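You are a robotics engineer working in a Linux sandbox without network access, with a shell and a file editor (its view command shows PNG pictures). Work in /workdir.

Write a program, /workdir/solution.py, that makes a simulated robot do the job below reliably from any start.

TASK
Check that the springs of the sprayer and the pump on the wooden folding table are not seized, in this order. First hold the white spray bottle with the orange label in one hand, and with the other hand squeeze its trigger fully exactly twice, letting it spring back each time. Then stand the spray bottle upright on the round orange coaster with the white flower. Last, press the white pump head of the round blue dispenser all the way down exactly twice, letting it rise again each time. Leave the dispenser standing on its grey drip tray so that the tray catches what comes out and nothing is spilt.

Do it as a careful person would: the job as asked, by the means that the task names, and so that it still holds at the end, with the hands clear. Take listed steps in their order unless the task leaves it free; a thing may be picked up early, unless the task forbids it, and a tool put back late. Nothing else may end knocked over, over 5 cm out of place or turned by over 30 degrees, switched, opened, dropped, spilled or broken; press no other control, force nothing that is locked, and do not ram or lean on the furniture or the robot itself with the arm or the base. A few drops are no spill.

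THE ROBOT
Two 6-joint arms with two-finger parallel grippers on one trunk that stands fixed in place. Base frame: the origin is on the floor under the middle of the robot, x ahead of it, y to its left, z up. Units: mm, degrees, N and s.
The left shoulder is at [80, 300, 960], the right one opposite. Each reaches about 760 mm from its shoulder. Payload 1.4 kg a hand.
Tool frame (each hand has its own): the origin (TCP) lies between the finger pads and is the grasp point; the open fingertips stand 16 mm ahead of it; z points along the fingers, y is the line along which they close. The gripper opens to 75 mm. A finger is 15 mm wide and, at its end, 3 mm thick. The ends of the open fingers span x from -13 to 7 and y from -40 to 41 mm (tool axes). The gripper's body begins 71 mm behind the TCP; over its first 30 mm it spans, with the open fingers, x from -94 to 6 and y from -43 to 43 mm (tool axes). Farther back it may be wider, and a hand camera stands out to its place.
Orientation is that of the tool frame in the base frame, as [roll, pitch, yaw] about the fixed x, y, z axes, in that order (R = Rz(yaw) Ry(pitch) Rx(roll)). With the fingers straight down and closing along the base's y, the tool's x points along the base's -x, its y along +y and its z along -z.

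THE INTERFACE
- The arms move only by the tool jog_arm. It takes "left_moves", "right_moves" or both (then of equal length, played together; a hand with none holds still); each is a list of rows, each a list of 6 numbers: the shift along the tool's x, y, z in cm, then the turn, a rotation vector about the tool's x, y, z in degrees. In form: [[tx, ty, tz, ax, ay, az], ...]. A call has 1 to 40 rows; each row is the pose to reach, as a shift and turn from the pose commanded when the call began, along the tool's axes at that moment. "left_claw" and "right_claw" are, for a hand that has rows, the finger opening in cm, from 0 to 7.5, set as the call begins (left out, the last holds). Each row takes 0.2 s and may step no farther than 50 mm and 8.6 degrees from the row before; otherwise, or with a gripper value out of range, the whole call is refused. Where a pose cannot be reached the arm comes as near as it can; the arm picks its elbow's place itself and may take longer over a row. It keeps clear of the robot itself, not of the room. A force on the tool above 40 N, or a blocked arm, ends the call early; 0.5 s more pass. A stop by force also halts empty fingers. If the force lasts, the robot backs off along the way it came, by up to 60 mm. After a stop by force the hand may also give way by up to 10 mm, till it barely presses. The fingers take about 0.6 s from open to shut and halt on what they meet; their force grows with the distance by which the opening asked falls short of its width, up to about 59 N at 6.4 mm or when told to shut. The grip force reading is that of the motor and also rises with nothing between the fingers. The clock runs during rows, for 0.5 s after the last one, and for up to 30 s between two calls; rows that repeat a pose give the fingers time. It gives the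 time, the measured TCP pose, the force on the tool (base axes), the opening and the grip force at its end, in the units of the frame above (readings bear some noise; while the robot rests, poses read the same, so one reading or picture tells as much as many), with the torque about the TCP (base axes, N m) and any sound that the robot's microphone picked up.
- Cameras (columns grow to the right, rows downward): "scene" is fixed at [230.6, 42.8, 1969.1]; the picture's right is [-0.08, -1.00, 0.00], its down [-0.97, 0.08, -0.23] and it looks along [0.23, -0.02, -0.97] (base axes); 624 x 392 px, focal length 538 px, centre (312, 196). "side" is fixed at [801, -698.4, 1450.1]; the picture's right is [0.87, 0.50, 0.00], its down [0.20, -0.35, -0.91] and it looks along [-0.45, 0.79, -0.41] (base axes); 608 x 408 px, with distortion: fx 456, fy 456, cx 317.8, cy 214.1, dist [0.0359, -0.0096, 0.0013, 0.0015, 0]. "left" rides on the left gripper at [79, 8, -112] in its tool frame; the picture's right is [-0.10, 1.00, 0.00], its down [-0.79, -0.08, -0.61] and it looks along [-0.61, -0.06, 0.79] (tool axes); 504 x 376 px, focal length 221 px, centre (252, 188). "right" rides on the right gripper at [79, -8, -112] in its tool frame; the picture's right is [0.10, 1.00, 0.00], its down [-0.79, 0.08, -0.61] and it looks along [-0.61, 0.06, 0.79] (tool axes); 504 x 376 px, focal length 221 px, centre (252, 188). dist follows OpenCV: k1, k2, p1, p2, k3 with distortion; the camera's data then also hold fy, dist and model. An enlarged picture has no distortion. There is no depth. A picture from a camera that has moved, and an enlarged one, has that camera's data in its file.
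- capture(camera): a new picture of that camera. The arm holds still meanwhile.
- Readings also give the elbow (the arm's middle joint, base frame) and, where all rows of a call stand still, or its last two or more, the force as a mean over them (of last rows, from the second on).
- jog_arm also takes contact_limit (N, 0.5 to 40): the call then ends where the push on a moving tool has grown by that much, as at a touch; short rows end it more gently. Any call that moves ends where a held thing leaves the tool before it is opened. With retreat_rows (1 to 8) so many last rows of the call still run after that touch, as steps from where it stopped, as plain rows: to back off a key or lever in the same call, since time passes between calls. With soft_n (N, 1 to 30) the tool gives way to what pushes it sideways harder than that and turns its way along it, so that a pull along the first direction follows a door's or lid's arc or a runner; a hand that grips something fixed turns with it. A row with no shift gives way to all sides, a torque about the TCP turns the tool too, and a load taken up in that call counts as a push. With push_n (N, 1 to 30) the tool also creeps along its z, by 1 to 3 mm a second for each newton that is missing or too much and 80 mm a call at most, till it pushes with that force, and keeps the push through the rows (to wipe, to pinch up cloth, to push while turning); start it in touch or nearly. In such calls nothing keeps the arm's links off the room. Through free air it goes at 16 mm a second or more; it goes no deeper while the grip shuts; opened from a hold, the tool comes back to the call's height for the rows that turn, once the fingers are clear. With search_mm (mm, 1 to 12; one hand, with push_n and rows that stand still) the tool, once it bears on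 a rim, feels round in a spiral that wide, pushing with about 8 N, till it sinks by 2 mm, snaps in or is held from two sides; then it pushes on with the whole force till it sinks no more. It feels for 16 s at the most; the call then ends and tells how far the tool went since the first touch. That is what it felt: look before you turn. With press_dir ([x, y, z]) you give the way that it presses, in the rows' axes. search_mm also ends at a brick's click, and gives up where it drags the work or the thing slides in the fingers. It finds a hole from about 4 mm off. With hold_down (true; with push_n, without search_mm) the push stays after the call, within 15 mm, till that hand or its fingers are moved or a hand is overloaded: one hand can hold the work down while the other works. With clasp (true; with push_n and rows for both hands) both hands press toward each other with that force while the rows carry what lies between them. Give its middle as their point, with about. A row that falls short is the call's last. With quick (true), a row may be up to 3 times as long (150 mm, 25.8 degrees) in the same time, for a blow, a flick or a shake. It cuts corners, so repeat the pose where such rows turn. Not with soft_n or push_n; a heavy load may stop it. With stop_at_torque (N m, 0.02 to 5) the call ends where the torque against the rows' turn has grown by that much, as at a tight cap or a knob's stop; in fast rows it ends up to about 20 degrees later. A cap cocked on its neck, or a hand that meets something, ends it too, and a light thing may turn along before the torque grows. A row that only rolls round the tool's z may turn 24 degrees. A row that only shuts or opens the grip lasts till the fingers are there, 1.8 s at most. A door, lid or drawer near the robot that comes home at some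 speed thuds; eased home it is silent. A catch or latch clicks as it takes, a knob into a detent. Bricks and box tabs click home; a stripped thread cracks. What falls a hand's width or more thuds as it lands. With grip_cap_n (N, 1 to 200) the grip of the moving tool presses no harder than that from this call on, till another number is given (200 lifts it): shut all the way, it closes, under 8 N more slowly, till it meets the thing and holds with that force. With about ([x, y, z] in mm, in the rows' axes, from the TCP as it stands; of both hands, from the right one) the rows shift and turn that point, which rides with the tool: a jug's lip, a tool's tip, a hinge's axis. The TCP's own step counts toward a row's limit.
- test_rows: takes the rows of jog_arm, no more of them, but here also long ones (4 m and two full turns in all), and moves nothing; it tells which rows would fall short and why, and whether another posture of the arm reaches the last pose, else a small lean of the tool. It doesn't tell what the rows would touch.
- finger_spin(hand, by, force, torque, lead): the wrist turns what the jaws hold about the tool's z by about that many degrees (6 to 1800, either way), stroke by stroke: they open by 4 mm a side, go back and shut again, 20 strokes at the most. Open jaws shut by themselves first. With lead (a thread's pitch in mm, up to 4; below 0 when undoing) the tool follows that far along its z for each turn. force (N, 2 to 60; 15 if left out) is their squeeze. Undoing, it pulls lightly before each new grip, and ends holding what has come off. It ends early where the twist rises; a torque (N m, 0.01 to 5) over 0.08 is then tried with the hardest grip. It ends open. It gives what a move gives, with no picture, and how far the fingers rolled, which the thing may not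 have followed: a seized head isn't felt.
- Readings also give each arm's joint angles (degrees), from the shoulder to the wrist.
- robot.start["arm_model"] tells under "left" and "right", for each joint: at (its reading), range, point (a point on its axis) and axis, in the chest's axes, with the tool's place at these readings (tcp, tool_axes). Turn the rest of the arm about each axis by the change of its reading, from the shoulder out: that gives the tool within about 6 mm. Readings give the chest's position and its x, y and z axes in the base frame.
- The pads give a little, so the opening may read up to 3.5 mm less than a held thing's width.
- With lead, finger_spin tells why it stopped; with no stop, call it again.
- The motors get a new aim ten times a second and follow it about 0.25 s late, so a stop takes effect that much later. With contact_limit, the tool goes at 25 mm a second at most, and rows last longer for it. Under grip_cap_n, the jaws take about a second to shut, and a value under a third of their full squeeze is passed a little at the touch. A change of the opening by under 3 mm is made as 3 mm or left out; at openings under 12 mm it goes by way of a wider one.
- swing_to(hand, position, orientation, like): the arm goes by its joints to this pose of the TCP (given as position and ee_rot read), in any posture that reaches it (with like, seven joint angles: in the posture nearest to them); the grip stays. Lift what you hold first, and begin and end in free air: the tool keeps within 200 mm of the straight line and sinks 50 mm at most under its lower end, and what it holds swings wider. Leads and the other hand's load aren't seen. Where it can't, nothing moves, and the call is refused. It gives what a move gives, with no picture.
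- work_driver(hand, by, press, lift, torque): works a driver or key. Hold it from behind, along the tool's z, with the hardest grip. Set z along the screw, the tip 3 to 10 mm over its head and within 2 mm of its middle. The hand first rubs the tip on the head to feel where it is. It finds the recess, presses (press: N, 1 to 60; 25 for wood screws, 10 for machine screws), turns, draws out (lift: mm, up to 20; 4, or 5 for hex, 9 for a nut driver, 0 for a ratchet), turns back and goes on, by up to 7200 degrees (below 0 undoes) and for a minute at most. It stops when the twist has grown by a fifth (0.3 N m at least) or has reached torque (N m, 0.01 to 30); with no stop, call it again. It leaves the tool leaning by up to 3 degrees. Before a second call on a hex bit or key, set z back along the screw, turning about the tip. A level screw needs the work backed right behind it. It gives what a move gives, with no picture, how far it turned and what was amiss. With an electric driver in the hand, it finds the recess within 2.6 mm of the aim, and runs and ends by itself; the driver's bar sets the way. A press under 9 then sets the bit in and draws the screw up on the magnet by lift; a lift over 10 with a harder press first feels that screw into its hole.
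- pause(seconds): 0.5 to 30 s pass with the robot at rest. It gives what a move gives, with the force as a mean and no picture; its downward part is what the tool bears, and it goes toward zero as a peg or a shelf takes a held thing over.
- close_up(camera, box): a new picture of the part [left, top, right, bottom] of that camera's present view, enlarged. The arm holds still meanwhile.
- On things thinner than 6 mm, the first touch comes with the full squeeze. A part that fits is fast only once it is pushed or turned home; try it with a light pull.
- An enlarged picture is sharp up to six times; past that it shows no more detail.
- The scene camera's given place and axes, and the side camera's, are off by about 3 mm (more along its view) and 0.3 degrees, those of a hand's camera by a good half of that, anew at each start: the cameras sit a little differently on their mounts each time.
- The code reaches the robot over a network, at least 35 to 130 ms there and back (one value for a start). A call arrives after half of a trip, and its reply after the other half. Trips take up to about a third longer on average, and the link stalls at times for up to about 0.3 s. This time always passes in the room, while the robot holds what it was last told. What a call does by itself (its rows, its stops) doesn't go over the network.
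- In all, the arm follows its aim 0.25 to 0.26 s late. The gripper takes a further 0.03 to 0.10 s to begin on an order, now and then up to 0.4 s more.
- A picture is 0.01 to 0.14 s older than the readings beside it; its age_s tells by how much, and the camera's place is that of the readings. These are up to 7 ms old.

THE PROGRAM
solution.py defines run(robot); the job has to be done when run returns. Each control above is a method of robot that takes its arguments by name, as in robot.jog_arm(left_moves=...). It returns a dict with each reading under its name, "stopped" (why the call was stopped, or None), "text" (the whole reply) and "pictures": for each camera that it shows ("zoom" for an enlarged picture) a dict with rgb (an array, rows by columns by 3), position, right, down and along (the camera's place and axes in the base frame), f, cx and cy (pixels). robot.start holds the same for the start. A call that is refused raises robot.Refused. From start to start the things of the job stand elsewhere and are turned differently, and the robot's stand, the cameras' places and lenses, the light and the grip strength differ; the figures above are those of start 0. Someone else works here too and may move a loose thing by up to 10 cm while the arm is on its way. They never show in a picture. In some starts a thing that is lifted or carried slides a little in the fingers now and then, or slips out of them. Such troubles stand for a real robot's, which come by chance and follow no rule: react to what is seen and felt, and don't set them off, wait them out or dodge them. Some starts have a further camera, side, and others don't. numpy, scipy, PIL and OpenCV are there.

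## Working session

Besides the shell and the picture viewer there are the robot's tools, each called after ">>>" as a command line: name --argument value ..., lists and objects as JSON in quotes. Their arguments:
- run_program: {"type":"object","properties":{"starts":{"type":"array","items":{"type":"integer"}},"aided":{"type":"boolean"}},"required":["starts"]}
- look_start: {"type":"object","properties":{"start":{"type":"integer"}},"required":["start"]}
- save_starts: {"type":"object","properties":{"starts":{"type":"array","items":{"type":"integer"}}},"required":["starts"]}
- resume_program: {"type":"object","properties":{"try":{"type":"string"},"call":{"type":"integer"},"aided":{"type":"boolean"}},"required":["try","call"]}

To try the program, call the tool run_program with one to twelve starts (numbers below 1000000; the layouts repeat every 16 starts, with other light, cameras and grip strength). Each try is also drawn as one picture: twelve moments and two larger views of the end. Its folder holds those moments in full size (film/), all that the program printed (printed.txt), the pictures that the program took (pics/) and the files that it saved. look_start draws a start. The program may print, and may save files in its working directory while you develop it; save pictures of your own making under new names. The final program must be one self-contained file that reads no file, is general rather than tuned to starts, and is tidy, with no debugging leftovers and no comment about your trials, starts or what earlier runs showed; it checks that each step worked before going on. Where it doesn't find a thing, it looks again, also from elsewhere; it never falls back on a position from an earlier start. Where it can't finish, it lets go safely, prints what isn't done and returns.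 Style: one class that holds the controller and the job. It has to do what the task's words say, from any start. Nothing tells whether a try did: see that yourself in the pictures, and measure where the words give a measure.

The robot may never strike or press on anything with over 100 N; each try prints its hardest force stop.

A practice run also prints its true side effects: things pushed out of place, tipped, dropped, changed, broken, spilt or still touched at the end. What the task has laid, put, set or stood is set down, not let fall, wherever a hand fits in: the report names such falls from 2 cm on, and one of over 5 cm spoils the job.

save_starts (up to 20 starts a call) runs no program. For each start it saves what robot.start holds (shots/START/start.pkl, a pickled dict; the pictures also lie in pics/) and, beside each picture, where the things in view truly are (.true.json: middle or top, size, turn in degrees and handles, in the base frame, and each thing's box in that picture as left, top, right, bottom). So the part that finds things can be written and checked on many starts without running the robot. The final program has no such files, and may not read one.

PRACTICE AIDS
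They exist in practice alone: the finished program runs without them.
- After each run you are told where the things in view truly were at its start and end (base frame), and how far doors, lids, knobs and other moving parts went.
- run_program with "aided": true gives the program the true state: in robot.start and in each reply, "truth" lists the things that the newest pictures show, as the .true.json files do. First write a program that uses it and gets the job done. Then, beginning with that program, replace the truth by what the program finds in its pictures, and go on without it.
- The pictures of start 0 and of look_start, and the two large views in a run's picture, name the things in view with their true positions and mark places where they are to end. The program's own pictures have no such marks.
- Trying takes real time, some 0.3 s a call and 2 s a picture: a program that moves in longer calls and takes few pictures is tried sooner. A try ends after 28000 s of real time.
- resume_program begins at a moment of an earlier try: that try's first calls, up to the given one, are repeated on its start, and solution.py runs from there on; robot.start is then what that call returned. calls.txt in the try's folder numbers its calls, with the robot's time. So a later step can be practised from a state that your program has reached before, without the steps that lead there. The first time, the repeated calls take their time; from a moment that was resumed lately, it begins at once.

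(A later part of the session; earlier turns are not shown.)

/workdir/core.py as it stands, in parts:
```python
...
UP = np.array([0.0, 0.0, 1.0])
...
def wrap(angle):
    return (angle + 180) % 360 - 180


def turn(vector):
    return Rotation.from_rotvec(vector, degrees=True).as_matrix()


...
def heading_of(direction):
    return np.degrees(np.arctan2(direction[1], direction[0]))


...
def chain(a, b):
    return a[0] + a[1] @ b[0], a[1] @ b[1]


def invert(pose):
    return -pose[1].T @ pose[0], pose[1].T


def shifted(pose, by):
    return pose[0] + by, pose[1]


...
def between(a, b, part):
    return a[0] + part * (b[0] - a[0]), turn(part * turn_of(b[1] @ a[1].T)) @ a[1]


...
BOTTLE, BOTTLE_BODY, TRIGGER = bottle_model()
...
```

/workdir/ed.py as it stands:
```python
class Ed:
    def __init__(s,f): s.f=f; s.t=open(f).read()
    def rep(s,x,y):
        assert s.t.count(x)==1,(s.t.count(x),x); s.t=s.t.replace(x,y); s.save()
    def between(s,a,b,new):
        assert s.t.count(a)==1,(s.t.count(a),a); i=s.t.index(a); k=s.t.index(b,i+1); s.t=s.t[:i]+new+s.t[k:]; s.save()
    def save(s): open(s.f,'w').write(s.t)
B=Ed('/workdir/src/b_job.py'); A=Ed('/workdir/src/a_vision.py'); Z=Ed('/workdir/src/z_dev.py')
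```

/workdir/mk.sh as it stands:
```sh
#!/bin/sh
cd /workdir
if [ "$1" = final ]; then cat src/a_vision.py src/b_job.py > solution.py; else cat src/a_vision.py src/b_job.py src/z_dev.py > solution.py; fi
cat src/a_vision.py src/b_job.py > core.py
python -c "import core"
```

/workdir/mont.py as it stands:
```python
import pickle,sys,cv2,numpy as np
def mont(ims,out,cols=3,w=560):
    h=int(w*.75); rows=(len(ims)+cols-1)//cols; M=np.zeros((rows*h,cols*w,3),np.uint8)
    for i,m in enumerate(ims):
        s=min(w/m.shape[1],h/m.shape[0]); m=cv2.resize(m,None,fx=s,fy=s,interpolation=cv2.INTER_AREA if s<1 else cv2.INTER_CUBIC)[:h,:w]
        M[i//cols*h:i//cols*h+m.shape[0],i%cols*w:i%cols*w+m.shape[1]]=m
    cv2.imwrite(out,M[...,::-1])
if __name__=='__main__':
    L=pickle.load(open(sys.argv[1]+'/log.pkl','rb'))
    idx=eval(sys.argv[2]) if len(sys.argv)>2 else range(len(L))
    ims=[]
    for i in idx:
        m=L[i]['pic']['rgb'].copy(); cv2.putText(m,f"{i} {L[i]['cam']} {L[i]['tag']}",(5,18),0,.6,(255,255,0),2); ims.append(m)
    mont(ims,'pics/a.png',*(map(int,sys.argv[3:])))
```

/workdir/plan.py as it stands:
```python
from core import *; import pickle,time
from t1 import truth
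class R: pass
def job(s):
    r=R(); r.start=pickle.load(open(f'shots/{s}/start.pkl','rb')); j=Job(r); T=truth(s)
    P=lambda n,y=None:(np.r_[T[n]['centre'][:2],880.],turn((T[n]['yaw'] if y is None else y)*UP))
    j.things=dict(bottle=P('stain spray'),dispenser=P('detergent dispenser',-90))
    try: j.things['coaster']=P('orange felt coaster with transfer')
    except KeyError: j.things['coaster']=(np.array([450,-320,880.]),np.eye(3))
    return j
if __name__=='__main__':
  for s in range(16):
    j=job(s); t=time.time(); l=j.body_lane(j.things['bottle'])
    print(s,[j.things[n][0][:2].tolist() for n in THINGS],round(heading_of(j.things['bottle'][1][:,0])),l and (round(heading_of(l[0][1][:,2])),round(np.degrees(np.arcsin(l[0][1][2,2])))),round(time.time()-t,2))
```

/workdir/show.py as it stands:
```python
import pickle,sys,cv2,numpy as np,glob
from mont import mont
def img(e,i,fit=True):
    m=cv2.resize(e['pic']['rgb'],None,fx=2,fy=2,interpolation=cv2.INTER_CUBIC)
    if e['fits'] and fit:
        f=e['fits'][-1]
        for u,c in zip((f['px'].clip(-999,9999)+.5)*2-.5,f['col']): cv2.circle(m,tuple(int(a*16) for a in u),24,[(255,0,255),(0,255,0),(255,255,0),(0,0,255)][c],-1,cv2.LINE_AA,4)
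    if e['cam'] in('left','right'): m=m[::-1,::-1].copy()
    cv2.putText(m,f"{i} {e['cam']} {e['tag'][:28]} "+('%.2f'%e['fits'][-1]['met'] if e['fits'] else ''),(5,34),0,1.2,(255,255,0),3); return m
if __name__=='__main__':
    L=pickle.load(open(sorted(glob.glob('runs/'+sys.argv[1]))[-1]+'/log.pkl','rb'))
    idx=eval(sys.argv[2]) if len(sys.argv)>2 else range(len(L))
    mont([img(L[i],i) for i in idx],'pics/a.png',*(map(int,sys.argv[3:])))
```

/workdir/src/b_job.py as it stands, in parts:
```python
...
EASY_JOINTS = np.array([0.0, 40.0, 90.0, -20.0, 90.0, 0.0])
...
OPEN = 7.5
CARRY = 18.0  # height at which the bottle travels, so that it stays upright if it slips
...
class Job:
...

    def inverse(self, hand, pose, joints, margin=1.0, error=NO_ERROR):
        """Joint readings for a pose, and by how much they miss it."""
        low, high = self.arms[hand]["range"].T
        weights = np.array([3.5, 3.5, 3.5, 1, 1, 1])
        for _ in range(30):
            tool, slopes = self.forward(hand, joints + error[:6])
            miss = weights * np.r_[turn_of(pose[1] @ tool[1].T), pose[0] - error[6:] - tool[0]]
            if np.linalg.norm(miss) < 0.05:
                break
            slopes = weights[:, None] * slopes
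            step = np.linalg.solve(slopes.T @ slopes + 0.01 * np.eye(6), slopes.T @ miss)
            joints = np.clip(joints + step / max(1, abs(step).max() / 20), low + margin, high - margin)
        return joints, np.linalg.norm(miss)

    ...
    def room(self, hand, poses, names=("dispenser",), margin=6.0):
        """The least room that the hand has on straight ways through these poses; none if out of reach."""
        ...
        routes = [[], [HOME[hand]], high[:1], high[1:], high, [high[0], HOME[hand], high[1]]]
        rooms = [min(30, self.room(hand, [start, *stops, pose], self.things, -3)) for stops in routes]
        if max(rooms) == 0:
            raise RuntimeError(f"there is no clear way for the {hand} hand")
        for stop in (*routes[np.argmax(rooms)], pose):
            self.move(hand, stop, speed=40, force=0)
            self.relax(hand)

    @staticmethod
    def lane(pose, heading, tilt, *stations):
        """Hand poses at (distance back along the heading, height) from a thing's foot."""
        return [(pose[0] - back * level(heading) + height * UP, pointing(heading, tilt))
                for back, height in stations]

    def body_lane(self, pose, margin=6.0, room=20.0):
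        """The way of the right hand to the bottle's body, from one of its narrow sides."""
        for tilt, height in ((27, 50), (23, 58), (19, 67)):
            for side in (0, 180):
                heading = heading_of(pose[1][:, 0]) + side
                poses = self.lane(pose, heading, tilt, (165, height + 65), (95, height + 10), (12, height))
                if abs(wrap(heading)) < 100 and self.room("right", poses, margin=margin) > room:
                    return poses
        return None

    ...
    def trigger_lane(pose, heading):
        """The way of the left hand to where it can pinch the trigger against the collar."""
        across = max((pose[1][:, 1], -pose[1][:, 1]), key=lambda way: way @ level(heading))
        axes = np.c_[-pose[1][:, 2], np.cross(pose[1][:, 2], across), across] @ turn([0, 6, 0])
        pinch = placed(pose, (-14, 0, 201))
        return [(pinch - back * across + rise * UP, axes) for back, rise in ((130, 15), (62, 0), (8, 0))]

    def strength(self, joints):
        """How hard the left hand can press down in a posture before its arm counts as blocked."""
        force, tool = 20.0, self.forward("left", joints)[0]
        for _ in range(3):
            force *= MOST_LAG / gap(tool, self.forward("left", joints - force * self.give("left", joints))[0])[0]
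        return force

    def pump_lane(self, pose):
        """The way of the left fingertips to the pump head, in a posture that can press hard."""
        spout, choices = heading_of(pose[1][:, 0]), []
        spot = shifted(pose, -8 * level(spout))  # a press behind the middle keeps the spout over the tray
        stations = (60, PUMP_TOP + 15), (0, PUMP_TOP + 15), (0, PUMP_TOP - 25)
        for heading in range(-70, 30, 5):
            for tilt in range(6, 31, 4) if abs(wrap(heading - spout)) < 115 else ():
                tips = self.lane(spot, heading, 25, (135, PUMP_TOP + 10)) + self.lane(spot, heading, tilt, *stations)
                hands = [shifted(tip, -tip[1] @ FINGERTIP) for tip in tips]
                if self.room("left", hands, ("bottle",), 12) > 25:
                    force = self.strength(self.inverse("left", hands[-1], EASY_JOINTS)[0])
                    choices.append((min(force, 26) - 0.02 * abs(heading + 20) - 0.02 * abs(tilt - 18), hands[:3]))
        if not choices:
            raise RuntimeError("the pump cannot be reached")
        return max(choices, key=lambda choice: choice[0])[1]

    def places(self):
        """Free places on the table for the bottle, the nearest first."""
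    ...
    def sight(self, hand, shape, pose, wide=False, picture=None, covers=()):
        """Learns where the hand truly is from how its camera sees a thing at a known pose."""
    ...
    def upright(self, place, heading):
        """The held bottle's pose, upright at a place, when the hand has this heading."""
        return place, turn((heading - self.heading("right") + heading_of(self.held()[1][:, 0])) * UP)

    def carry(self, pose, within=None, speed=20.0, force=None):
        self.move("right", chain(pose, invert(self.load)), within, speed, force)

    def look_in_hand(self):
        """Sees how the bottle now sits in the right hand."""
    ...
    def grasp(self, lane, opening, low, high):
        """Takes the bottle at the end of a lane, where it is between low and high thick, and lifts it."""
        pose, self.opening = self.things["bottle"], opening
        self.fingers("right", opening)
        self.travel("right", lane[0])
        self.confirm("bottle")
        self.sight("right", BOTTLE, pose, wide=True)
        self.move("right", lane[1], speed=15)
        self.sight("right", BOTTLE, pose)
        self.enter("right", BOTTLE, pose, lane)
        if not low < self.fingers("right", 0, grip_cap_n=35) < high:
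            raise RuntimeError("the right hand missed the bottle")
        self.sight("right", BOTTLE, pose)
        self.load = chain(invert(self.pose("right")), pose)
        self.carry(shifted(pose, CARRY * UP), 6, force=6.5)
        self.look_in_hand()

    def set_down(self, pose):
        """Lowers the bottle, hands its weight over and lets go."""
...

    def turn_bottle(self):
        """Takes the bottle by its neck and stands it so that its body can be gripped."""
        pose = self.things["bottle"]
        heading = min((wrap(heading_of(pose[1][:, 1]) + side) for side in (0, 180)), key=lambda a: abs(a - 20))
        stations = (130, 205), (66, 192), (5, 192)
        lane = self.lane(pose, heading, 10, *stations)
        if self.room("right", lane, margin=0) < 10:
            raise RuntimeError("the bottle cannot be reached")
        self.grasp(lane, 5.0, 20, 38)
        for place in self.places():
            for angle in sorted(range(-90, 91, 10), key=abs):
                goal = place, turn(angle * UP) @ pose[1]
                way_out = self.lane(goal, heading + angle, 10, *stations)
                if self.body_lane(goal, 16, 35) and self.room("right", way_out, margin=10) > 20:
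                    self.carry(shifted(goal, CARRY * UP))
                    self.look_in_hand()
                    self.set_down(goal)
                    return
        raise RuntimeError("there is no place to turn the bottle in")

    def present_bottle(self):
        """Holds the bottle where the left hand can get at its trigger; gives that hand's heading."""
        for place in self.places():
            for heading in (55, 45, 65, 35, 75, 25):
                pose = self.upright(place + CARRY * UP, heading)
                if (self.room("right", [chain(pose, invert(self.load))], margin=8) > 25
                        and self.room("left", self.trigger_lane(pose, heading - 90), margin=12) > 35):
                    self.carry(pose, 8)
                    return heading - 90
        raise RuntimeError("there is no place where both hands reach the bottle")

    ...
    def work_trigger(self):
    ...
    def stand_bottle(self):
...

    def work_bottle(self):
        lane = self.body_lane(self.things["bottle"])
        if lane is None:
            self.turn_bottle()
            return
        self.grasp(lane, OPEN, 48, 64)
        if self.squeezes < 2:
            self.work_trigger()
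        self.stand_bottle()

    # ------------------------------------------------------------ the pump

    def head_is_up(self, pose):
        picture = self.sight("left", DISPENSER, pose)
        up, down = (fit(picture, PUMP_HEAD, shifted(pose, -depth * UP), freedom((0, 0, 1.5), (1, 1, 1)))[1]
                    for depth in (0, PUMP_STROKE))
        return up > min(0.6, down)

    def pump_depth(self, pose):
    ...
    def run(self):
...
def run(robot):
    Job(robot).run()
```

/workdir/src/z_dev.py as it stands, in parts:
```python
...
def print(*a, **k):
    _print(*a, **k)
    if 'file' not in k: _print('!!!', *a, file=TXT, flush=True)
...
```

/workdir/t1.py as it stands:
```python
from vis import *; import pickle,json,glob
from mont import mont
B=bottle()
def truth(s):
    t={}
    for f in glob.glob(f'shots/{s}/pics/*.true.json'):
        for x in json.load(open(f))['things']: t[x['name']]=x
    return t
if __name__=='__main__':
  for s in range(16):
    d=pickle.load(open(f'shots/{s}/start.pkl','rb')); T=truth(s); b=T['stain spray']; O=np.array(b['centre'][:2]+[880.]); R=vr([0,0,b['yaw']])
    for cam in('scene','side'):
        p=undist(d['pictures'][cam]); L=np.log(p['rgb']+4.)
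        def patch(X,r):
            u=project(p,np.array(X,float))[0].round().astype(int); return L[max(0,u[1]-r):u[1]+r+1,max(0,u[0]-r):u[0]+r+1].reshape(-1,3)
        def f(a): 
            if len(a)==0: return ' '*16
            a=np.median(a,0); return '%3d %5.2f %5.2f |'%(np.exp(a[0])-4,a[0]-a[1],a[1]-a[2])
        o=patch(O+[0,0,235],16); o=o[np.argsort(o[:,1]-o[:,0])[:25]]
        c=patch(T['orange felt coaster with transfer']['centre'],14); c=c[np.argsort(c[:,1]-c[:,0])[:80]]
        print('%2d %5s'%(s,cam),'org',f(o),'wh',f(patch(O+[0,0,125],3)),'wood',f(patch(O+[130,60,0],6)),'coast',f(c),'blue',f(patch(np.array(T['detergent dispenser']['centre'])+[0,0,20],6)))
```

```bash
cd /workdir && python sm.py 020; grep -n -B5 '^!!! Try' runs/020_start1/dev.txt | cut -c1-140 | sed 's/  */ /g'; grep -n -B3 '^!!! Try' runs/020_start8/dev.txt | cut -c1-140 | sed 's/  */ /g'
```

```text
020_start0 t 127.7 trig 20.0 -0.0 20.0 -0.0 w 51.4 52.5 | pull 0.3 0.1 -0.1 | pump 18.0 -0.0 18.0 -0.0 dep 16.8 16.9 | off 6 2 tilt 0
      low: 
020_start1 t 234.9 trig 20.0 -0.0 20.0 -0.0 w 52.6 52.1 | pull -0.0 -0.2 0.0 | pump 18.0 -0.0 18.0 -0.0 dep 18.7 18.5 | off 5 0 tilt 0
      !!! Trying again: the bottle is not in the right hand as it was.
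      !!! Trying again: the bottle is not in the right hand as it was.
      low: look_in#10=0.47 look_in#18=0.48 look_in#26=0.56
020_start2 t 158.8 trig 20.0 -0.0 20.0 -0.0 w 51.9 52.2 | pull -0.9 -1.5 -1.2 | pump 18.0 -0.0 18.0 -0.0 dep 20.8 21.2 | off 7 2 tilt 1
      low: 
020_start8 t 372.4 trig 20.0 -0.0 20.0 -0.0 w 51.3 50.3 | pull -1.0 -1.0 -1.1 | pump 18.0 -0.0 18.0 -0.0 dep 19.1 18.9 | off 10 1 tilt 0
      !!! Trying again: the right hand cannot reach where it has to go.
      !!! Trying again: the right hand cannot reach where it has to go.
      !!! Trying again: the right hand cannot reach where it has to go.
      !!! Trying again: the right hand cannot reach where it has to go.
      !!! Trying again: the right hand does not get to its place.
      low: sight#9=0.51 look_in#10=0.55 sight#17=0.55 look_in#18=0.55 sight#25=0.59
33- 26 29.0 R grasp<turn_bottle [625.8, -92.8, 1079.3] h5 t11.9 b7.7 F [-4, -2, -11] w 32.1 32.5 
34- TRUE stain spray [632.0, -97.0, 1018.0, 95.0, 2]
35- 27 29.9 R grasp<turn_bottle [627.2, -91.3, 1087.5] h5 t10.4 b7.8 F [0, 1, -8] w 32.1 32.2 
36- TRUE stain spray [635.0, -97.0, 1026.0, 94.0, 0]
37- fit#10 look_in_hand met 0.47 d [-14.5, -5.5, -0.9] [-1.6, 4.9, -0.3] |x| 1.8
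38:!!! Trying again: the bottle is not in the right hand as it was.
--
71- TRUE stain spray [636.0, -99.0, 1019.0, 94.0, 1]
72- 54 60.7 R grasp<turn_bottle [627.2, -93.3, 1078.3] h5 t11.9 b7.5 F [2, 0, -11] w 32.1 32.4 
73- 55 61.5 R grasp<turn_bottle [630.2, -92.1, 1086.7] h5 t10.5 b7.8 F [-7, -2, -12] w 32.1 32.6 
74- TRUE stain spray [638.0, -96.0, 1026.0, 95.0, 0]
75- fit#18 look_in_hand met 0.48 d [-10.2, -2.1, 0.7] [-0.8, 4.2, 0.0] |x| 1.4
76:!!! Trying again: the bottle is not in the right hand as it was.
34- 26 29.2 R grasp<turn_bottle [632.1, 2.6, 1083.8] h44 t10.7 b7.1 F [-9, -3, -12] w 32.3 32.1 
35- TRUE stain spray [636.0, 6.0, 1025.0, 134.0, 0]
36- fit#10 look_in_hand met 0.55 d [2.8, 2.4, -0.3] [0.6, -0.8, 0.1] |x| 0.4
37:!!! Trying again: the right hand cannot reach where it has to go.
--
71- 53 59.6 R grasp<turn_bottle [630.1, 2.7, 1087.2] h43 t10.3 b8.0 F [1, 1, -8] w 32.6 31.5 
72- TRUE stain spray [635.0, 8.0, 1027.0, 133.0, 0]
73- fit#18 look_in_hand met 0.55 d [3.7, 2.0, 0.2] [0.7, -0.9, 0.1] |x| 0.8
74:!!! Trying again: the right hand cannot reach where it has to go.
--
147-109 125.2 R fingers<grasp [620.6, 14.7, 935.7] h-20 t23.1 b0.6 F [-2, 0, 2] w 56.8 32.8 
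148- fit#34 sight met 0.74 d [-2.3, 1.5, 1.8] [-0.0, -0.0, 0.2] |x| 0.7
149- fit#34 sight met 0.74 d [-2.3, 1.5, 1.8] [-0.0, -0.0, 0.2] |x| 0.7
150:!!! Trying again: the right hand cannot reach where it has to go.
--
180-135 156.4 R fingers<grasp [622.5, 13.7, 934.5] h-20 t23.2 b0.3 F [-4, -3, 0] w 56.8 30.9 
181- fit#41 sight met 0.76 d [0.5, 0.6, -2.4] [-0.0, 0.1, 0.0] |x| 0.5
182- fit#41 sight met 0.76 d [0.5, 0.6, -2.4] [-0.0, 0.1, 0.0] |x| 0.5
183:!!! Trying again: the right hand cannot reach where it has to go.
--
256-202 237.4 R creep<enter [544.1, 42.5, 950.9] h-20 t23.0 b0.8 F [6, 6, 0] w 74.8 0.0 
257- fit#50 sight met 0.85 d [0.2, 0.9, 0.5] [0.1, -0.0, 0.0] |x| 0.2
258- fit#50 sight met 0.85 d [0.2, 0.9, 0.5] [0.1, -0.0, 0.0] |x| 0.2
259:!!! Trying again: the right hand does not get to its place.
```

```bash
cd /workdir && cat > rp.py <<'E'
from plan import *
def at(run,i,s=None):
    L=pickle.load(open(f'runs/{run}/log.pkl','rb')); e=L[i]
    j=job(int(run.split('start')[1])%16); j.things=dict(e['things']); j.load=e['load']; j.joints=dict(e['joints']); j.command=dict(e['joints']); j.error=dict(e['error']); return j,L
E
python - <<'E'
from rp import *
np.set_printoptions(precision=1,suppress=True,linewidth=150)
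j,L=at('020_start8',10); print(j.joints['right'],j.error['right'])
pose=L[9]['things']['bottle']; heading=45; st=(130, 205), (66, 192), (5, 192)
def f():
  for place in j.places():
    for angle in sorted(range(-90, 91, 10), key=abs):
        goal = place, turn(angle * UP) @ pose[1]
        if j.body_lane(goal, 16, 35) and j.room("right", j.lane(goal, heading + angle, 10, *st), margin=10) > 20: return goal,angle
g,a=f(); print(g[0],a)
end=chain(shifted(g,18*UP),invert(j.load)); q=j.joints['right']
for p in np.linspace(0,1,8):
    q,m=j.inverse('right',between(j.pose('right'),end,p),q,error=j.error['right']); print(q,round(m,1))
print('body'); j,L=at('020_start8',34); print(j.joints['right'],j.error['right'])
q=j.joints['right']; print(j.inverse('right',shifted(j.pose('right'),18*UP),q,error=j.error['right']))
E
python show.py '020_start1' '[9,10,18]' 3 530; cp pics/a.png pics/b.png
```

```text
[23.  37.9 65.5 -1.7 70.3 -0.5] [ 0.1 -0.8  0.5 -0.1 -0.6 -3.  -3.  -3.  -0.9]
[634.9   4.1 880. ] -60
[23.  37.9 65.5 -1.7 70.3 -0.5] 0.0
[25.6 36.2 68.3 -3.4 81.2  1.7] 0.0
[28.3 35.8 68.9 -3.8 92.3  3.8] 0.0
[ 31.   36.7  67.4  -2.9 103.4   5.9] 0.0
[ 33.6  38.8  63.7  -0.7 114.3   8.1] 0.0
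[ 35.8  42.4  57.3   3.4 124.9  10.6] 0.0
[ 37.8  47.9  47.   10.1 135.2  13.8] 0.0
[ 39.4  58.9  25.4  23.8 144.9  18.1] 0.0
body
[ 39.3  69.3  25.5  37.  143.2  36.4] [ 0.8 -0.2  0.2 -1.1 -0.2 -2.1 -4.1 -6.1 -3.5]
(array([ 39.3,  71.6,  23. ,  43.5, 143.1,  36.3]), np.float64(46.80185540424761))
```

View /workdir/pics/b.png

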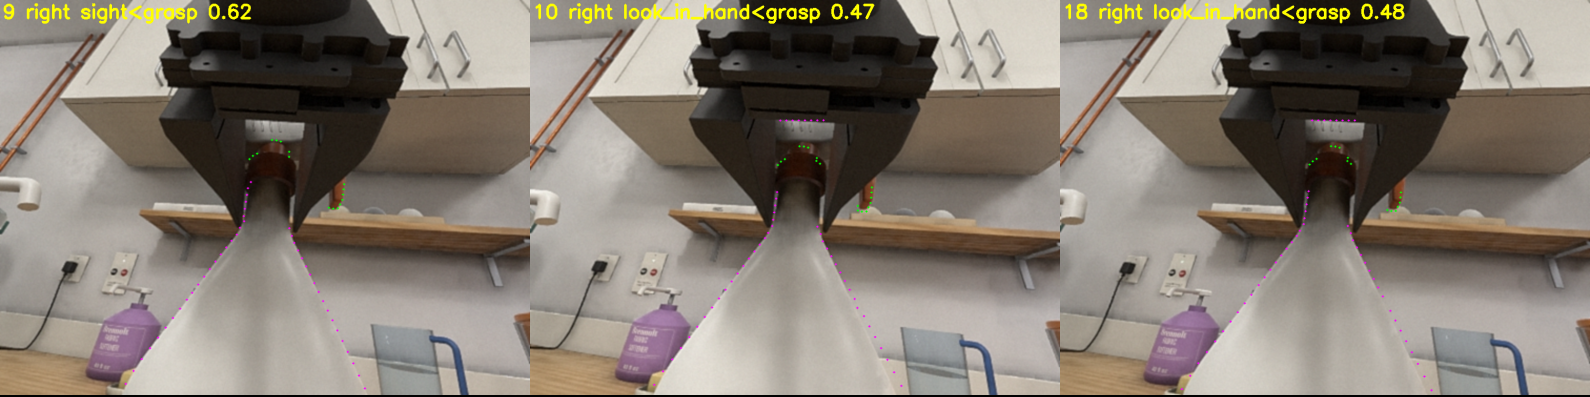

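```bash
cd /workdir && python - <<'E'
from ed import *
B.rep('''        low, high = self.arms[hand]["range"].T
''','''        low, high = self.arms[hand]["range"].T + np.outer((margin, -margin), (1, 1, 2.5, 1, 1, 1))
''')
B.rep("max(1, abs(step).max() / 20), low + margin, high - margin)","max(1, abs(step).max() / 20), low, high)")
B.rep("def inverse(self, hand, pose, joints, margin=1.0,","def inverse(self, hand, pose, joints, margin=0.5,")
B.between('    def body_lane(','    @staticmethod\n    def trigger_lane','''    def can_lift(self, lane, margin, room):
        """Whether the right hand gets along a lane and up from its end."""
        return self.room("right", [*lane, shifted(lane[-1], 25 * UP)], margin=margin) > room

    def body_lane(self, pose, margin=7.0, room=20.0):
        """The way of the right hand to the bottle's body, from one of its narrow sides."""
        for tilt, height in ((27, 50), (23, 58), (19, 67)):
            for side in (0, 180):
                heading = heading_of(pose[1][:, 0]) + side
                lane = self.lane(pose, heading, tilt, (165, height + 65), (95, height + 10), (12, height))
                if abs(wrap(heading)) < 100 and self.can_lift(lane, margin, room):
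                    return lane
        return None

    def neck_lane(self, pose, heading):
        """The way of the right hand to the bottle's neck, with one finger behind the trigger."""
        return self.lane(pose, heading, 10, (130, 205), (66, 192), (5, 192))

''')
B.rep('''        self.sight("right", BOTTLE, pose)
        self.load = chain(invert(self.pose("right")), pose)
        self.carry(shifted(pose, CARRY * UP), 6, force=6.5)
        self.look_in_hand()
''','''        self.load = chain(invert(self.pose("right")), pose)
        self.carry(shifted(pose, CARRY * UP), 6, force=6.5)
''')
B.between("        stations = (130, 205), (66, 192), (5, 192)","    def present_bottle",'''        lane = self.neck_lane(pose, heading)
        if not self.can_lift(lane, 1, 10):
            raise RuntimeError("the bottle cannot be reached")
        self.grasp(lane, 5.0, 20, 38)
        goals = [(np.linalg.norm(place - pose[0]) + abs(angle) + 8 * rank, place, angle)
                 for rank, place in enumerate(self.places()) for angle in range(-90, 91, 10)]
        for _, place, angle in sorted(goals, key=lambda goal: goal[0]):
            goal = place, turn(angle * UP) @ pose[1]
            if self.can_lift(self.neck_lane(goal, heading + angle), 9, 20) and self.body_lane(goal, 13, 35):
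                self.carry(shifted(goal, CARRY * UP))
                self.set_down(goal)
                return
        raise RuntimeError("there is no place to turn the bottle in")

'''.replace("np.linalg.norm(place - pose[0]) + abs(angle) + 8 * rank","abs(angle) + 6 * rank"))
B.rep('''        self.grasp(lane, OPEN, 48, 64)
''','''        self.grasp(lane, OPEN, 48, 64)
        self.look_in_hand()
''')
B.rep('self.room("left", hands, ("bottle",), 12) > 25','self.room("left", hands, ("bottle",), 9) > 25')
B.rep('self.trigger_lane(pose, heading - 90), margin=12) > 35','self.trigger_lane(pose, heading - 90), margin=10) > 35')
E
./mk.sh; cat > t8.py <<'E'
from plan import *
import sys
def plan(j):
    pose=j.things['bottle']; txt=''; res=[]
    def grasp(lane,*a):
        j.joints['right']=j.inverse('right',lane[2],EASY_JOINTS)[0]; j.load=chain(invert(j.pose('right')),j.things['bottle'])
    j.grasp=grasp; j.carry=lambda p,*a:res.append(p); j.set_down=lambda g:j.things.update(bottle=g)
    l=j.body_lane(pose)
    if l is None:
        j.turn_bottle(); g=j.things['bottle']; txt+='turn %.0f %s'%(wrap(heading_of(g[1][:,0])-heading_of(pose[1][:,0])),(g[0]-pose[0])[:2].round()); pose=g; l=j.body_lane(g)
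    grasp(l); txt+=' body %.0f'%j.heading('right')
    h=j.present_bottle(); txt+=' present %d %s'%(h+90,(res[-1][0]-pose[0])[:2].round())
    c=j.things['coaster']; g=j.upright(c[0]+20*UP,heading_of(c[0]-j.arms['right']['points'][0]))
    r=j.room('right',[chain(p,invert(j.load)) for p in (res[-1],g)],margin=2); txt+=' carry room %.0f'%r
    if r<10: raise RuntimeError('carry')
    j.things['bottle']=g; return txt
if __name__=='__main__':
  for s in range(16):
    j=job(s); t=time.time(); txt=plan(j); l=j.pump_lane(j.things['dispenser'])
    print(s,txt,'pump h%.0f F%.1f'%(heading_of(l[2][1][:,2]),j.strength(j.inverse('left',shifted(l[2],-36*UP),EASY_JOINTS)[0])),round(time.time()-t,1))
E
python t8.py
```

```text
0  body 73 present 55 [0. 0.] carry room 123 pump h-45 F26.3 0.9
1 turn -30 [0. 0.] body 64 present 55 [0. 0.] carry room 122 pump h-55 F25.7 1.4
2  body 51 present 55 [-20.   0.] carry room 126 pump h-55 F21.0 1.0
3  body 45 present 65 [0. 0.] carry room 81 pump h-60 F25.4 0.9
4  body 39 present 55 [0. 0.] carry room 132 pump h-50 F26.5 0.8
5  body 6 present 65 [  0. -20.] carry room 72 pump h-45 F26.2 0.9Traceback (most recent call last):
  File "/workdir/t8.py", line 19, in <module>
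    j=job(s); t=time.time(); txt=plan(j); l=j.pump_lane(j.things['dispenser'])
                                 ~~~~^^^
  File "/workdir/t8.py", line 10, in plan
    j.turn_bottle(); g=j.things['bottle']; txt+='turn %.0f %s'%(wrap(heading_of(g[1][:,0])-heading_of(pose[1][:,0])),(g[0]-pose[0])[:2].round()); pose=g; l=j.body_lane(g)
    ~~~~~~~~~~~~~^^
  File "/workdir/core.py", line 818, in turn_bottle
    raise RuntimeError("the bottle cannot be reached")
RuntimeError: the bottle cannot be reached
```

```bash
cd /workdir && python - <<'E'
from plan import *
np.set_printoptions(precision=0,suppress=True,linewidth=150)
for s in (5,6,9,11,13):
  j=job(s); pose=j.things['bottle']
  for tilt,height in ((27,50),(19,67)):
    h=wrap(2*heading_of(pose[1][:,0]))/2
    lane=j.lane(pose,h,tilt,(165, height + 65), (95, height + 10), (12, height),(12,height+25))
    print(s,tilt,[j.inverse('right',p,EASY_JOINTS)[0] for p in (lane[0],lane[2],lane[3])],round(j.room('right',lane,margin=0)))
E
```

```text
5 27 [array([ 58.,   5., 114.,  10., 134.,  30.]), array([ 42.,  32.,  94.,  -4., 122.,  18.]), array([ 42.,  31.,  91.,   1., 122.,  18.])] 19
5 19 [array([ 60.,   3., 119.,  -2., 139.,  24.]), array([ 43.,  30., 101., -18., 125.,  14.]), array([ 43.,  28.,  98., -13., 125.,  14.])] 31
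6 27 [array([ 42.,   5., 116.,   1., 121.,  18.]), array([ 31.,  37.,  87.,  -5., 112.,  12.]), array([ 31.,  36.,  84.,  -0., 112.,  12.])] 11
6 19 [array([ 43.,   2., 122., -11., 124.,  13.]), array([ 32.,  35.,  94., -18., 114.,   9.]), array([ 32.,  33.,  92., -13., 114.,   9.])] 7
9 27 [array([ 62.,  35.,  68.,  68., 153.,  80.]), array([ 43.,  38.,  80.,  23., 145.,  46.]), array([ 43.,  37.,  77.,  28., 145.,  46.])] 65
9 19 [array([ 64.,  35.,  68.,  69., 161.,  82.]), array([ 45.,  36.,  87.,  10., 151.,  39.]), array([ 45.,  34.,  84.,  15., 151.,  39.])] 72
11 27 [array([ 63.,  14.,  99.,  37., 149.,  57.]), array([ 44.,  29.,  97.,   4., 136.,  32.]), array([ 44.,  27.,  94.,   9., 136.,  32.])] 101
11 19 [array([ 66.,  12., 103.,  29., 156.,  52.]), array([ 45.,  27., 103.,  -9., 141.,  25.]), array([ 45.,  25., 100.,  -4., 141.,  25.])] 105
13 27 [array([ 25.,   7., 115.,  -5.,  92.,   1.]), array([25., 44., 76., -3., 91.,  1.]), array([25., 42., 73.,  1., 91.,  1.])] 45
13 19 [array([ 25.,   4., 121., -16.,  92.,   1.]), array([ 25.,  41.,  85., -16.,  91.,   1.]), array([ 25.,  39.,  82., -12.,  91.,   1.])] 53
```

```bash
cd /workdir && python - <<'E'
from ed import *
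B.rep('''        return self.room("right", [*lane, shifted(lane[-1], 25 * UP)], margin=margin) > room
''','''        return (self.room("right", lane, margin=margin) > room
                and self.room("right", [shifted(lane[-1], 25 * UP)], margin=margin) > room / 3)
''')
B.rep("def body_lane(self, pose, margin=7.0, room=20.0):","def body_lane(self, pose, margin, room):")
B.between('    def turn_bottle(','        self.grasp(lane, 5.0','''    def turn_bottle(self, lane):
        """Takes the bottle by its neck and stands it so that its body can be gripped."""
        pose, heading = self.things["bottle"], heading_of(lane[0][1][:, 2])
''')
B.between('    def work_bottle(','    # ------------------------------------------------------------ the pump','''    def work_bottle(self):
        pose = self.things["bottle"]
        heading = min((wrap(heading_of(pose[1][:, 1]) + side) for side in (0, 180)), key=lambda a: abs(a - 20))
        lane, neck = self.body_lane(pose, 7, 20), self.neck_lane(pose, heading)
        if lane is None and self.can_lift(neck, 2, 10):
            self.turn_bottle(neck)
            return
        lane = lane or self.body_lane(pose, 0.5, 3)
        if lane is None:
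            raise RuntimeError("the bottle cannot be reached")
        self.grasp(lane, OPEN, 48, 64)
        self.look_in_hand()
        if self.squeezes < 2:
            self.work_trigger()
        self.stand_bottle()

''')
E
./mk.sh; python - <<'E'
t=open('/workdir/t8.py').read()
t=t.replace('''    l=j.body_lane(pose)
    if l is None:
        j.turn_bottle();''','''    l=j.body_lane(pose,7,20); heading = min((wrap(heading_of(pose[1][:, 1]) + side) for side in (0, 180)), key=lambda a: abs(a - 20)); neck=j.neck_lane(pose,heading)
    if l is None and j.can_lift(neck,2,10):
        j.turn_bottle(neck);''').replace("l=j.body_lane(g)\n","l=j.body_lane(g,7,20)\n    l=l or j.body_lane(pose,.5,3)\n    if l is None: raise RuntimeError('unreachable')\n")
open('/workdir/t8.py','w').write(t)
E
python t8.py
```

```text
0  body 73 present 55 [0. 0.] carry room 123 pump h-45 F26.3 0.9
1 turn -30 [0. 0.] body 64 present 55 [0. 0.] carry room 122 pump h-55 F25.7 1.4
2  body 51 present 55 [-20.   0.] carry room 126 pump h-55 F21.0 1.1
3  body 45 present 65 [0. 0.] carry room 81 pump h-60 F25.4 0.9
4  body 39 present 55 [0. 0.] carry room 132 pump h-50 F26.5 0.9
5  body 6 present 65 [  0. -20.] carry room 72 pump h-45 F26.2 0.9
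6  body 7 present 65 [-60. -20.] carry room 73 pump h-55 F26.5 0.9
7  body 3 present 55 [0. 0.] carry room 137 pump h-45 F26.3 0.9
8 turn 20 [-20. -40.] body -25 present 55 [0. 0.] carry room 152 pump h-40 F18.8 2.4
9  body -23 present 55 [0. 0.] carry room 122 pump h-45 F26.6 0.9
10 turn -20 [-40.   0.] body 83 present 55 [0. 0.] carry room 75 pump h-50 F26.5 1.4
11  body -10 present 55 [0. 0.] carry room 143 pump h-50 F26.2 0.9
12 turn -10 [0. 0.] body 66 present 55 [0. 0.] carry room 164 pump h-55 F26.2 1.0
13  body 23 present 65 [0. 0.] carry room 75 pump h-50 F21.6 0.9
14 turn 30 [0. 0.] body -17 present 55 [0. 0.] carry room 100 pump h-55 F26.6 1.3
15  body 47 present 75 [0. 0.] carry room 110 pump h-55 F26.1 0.9
```

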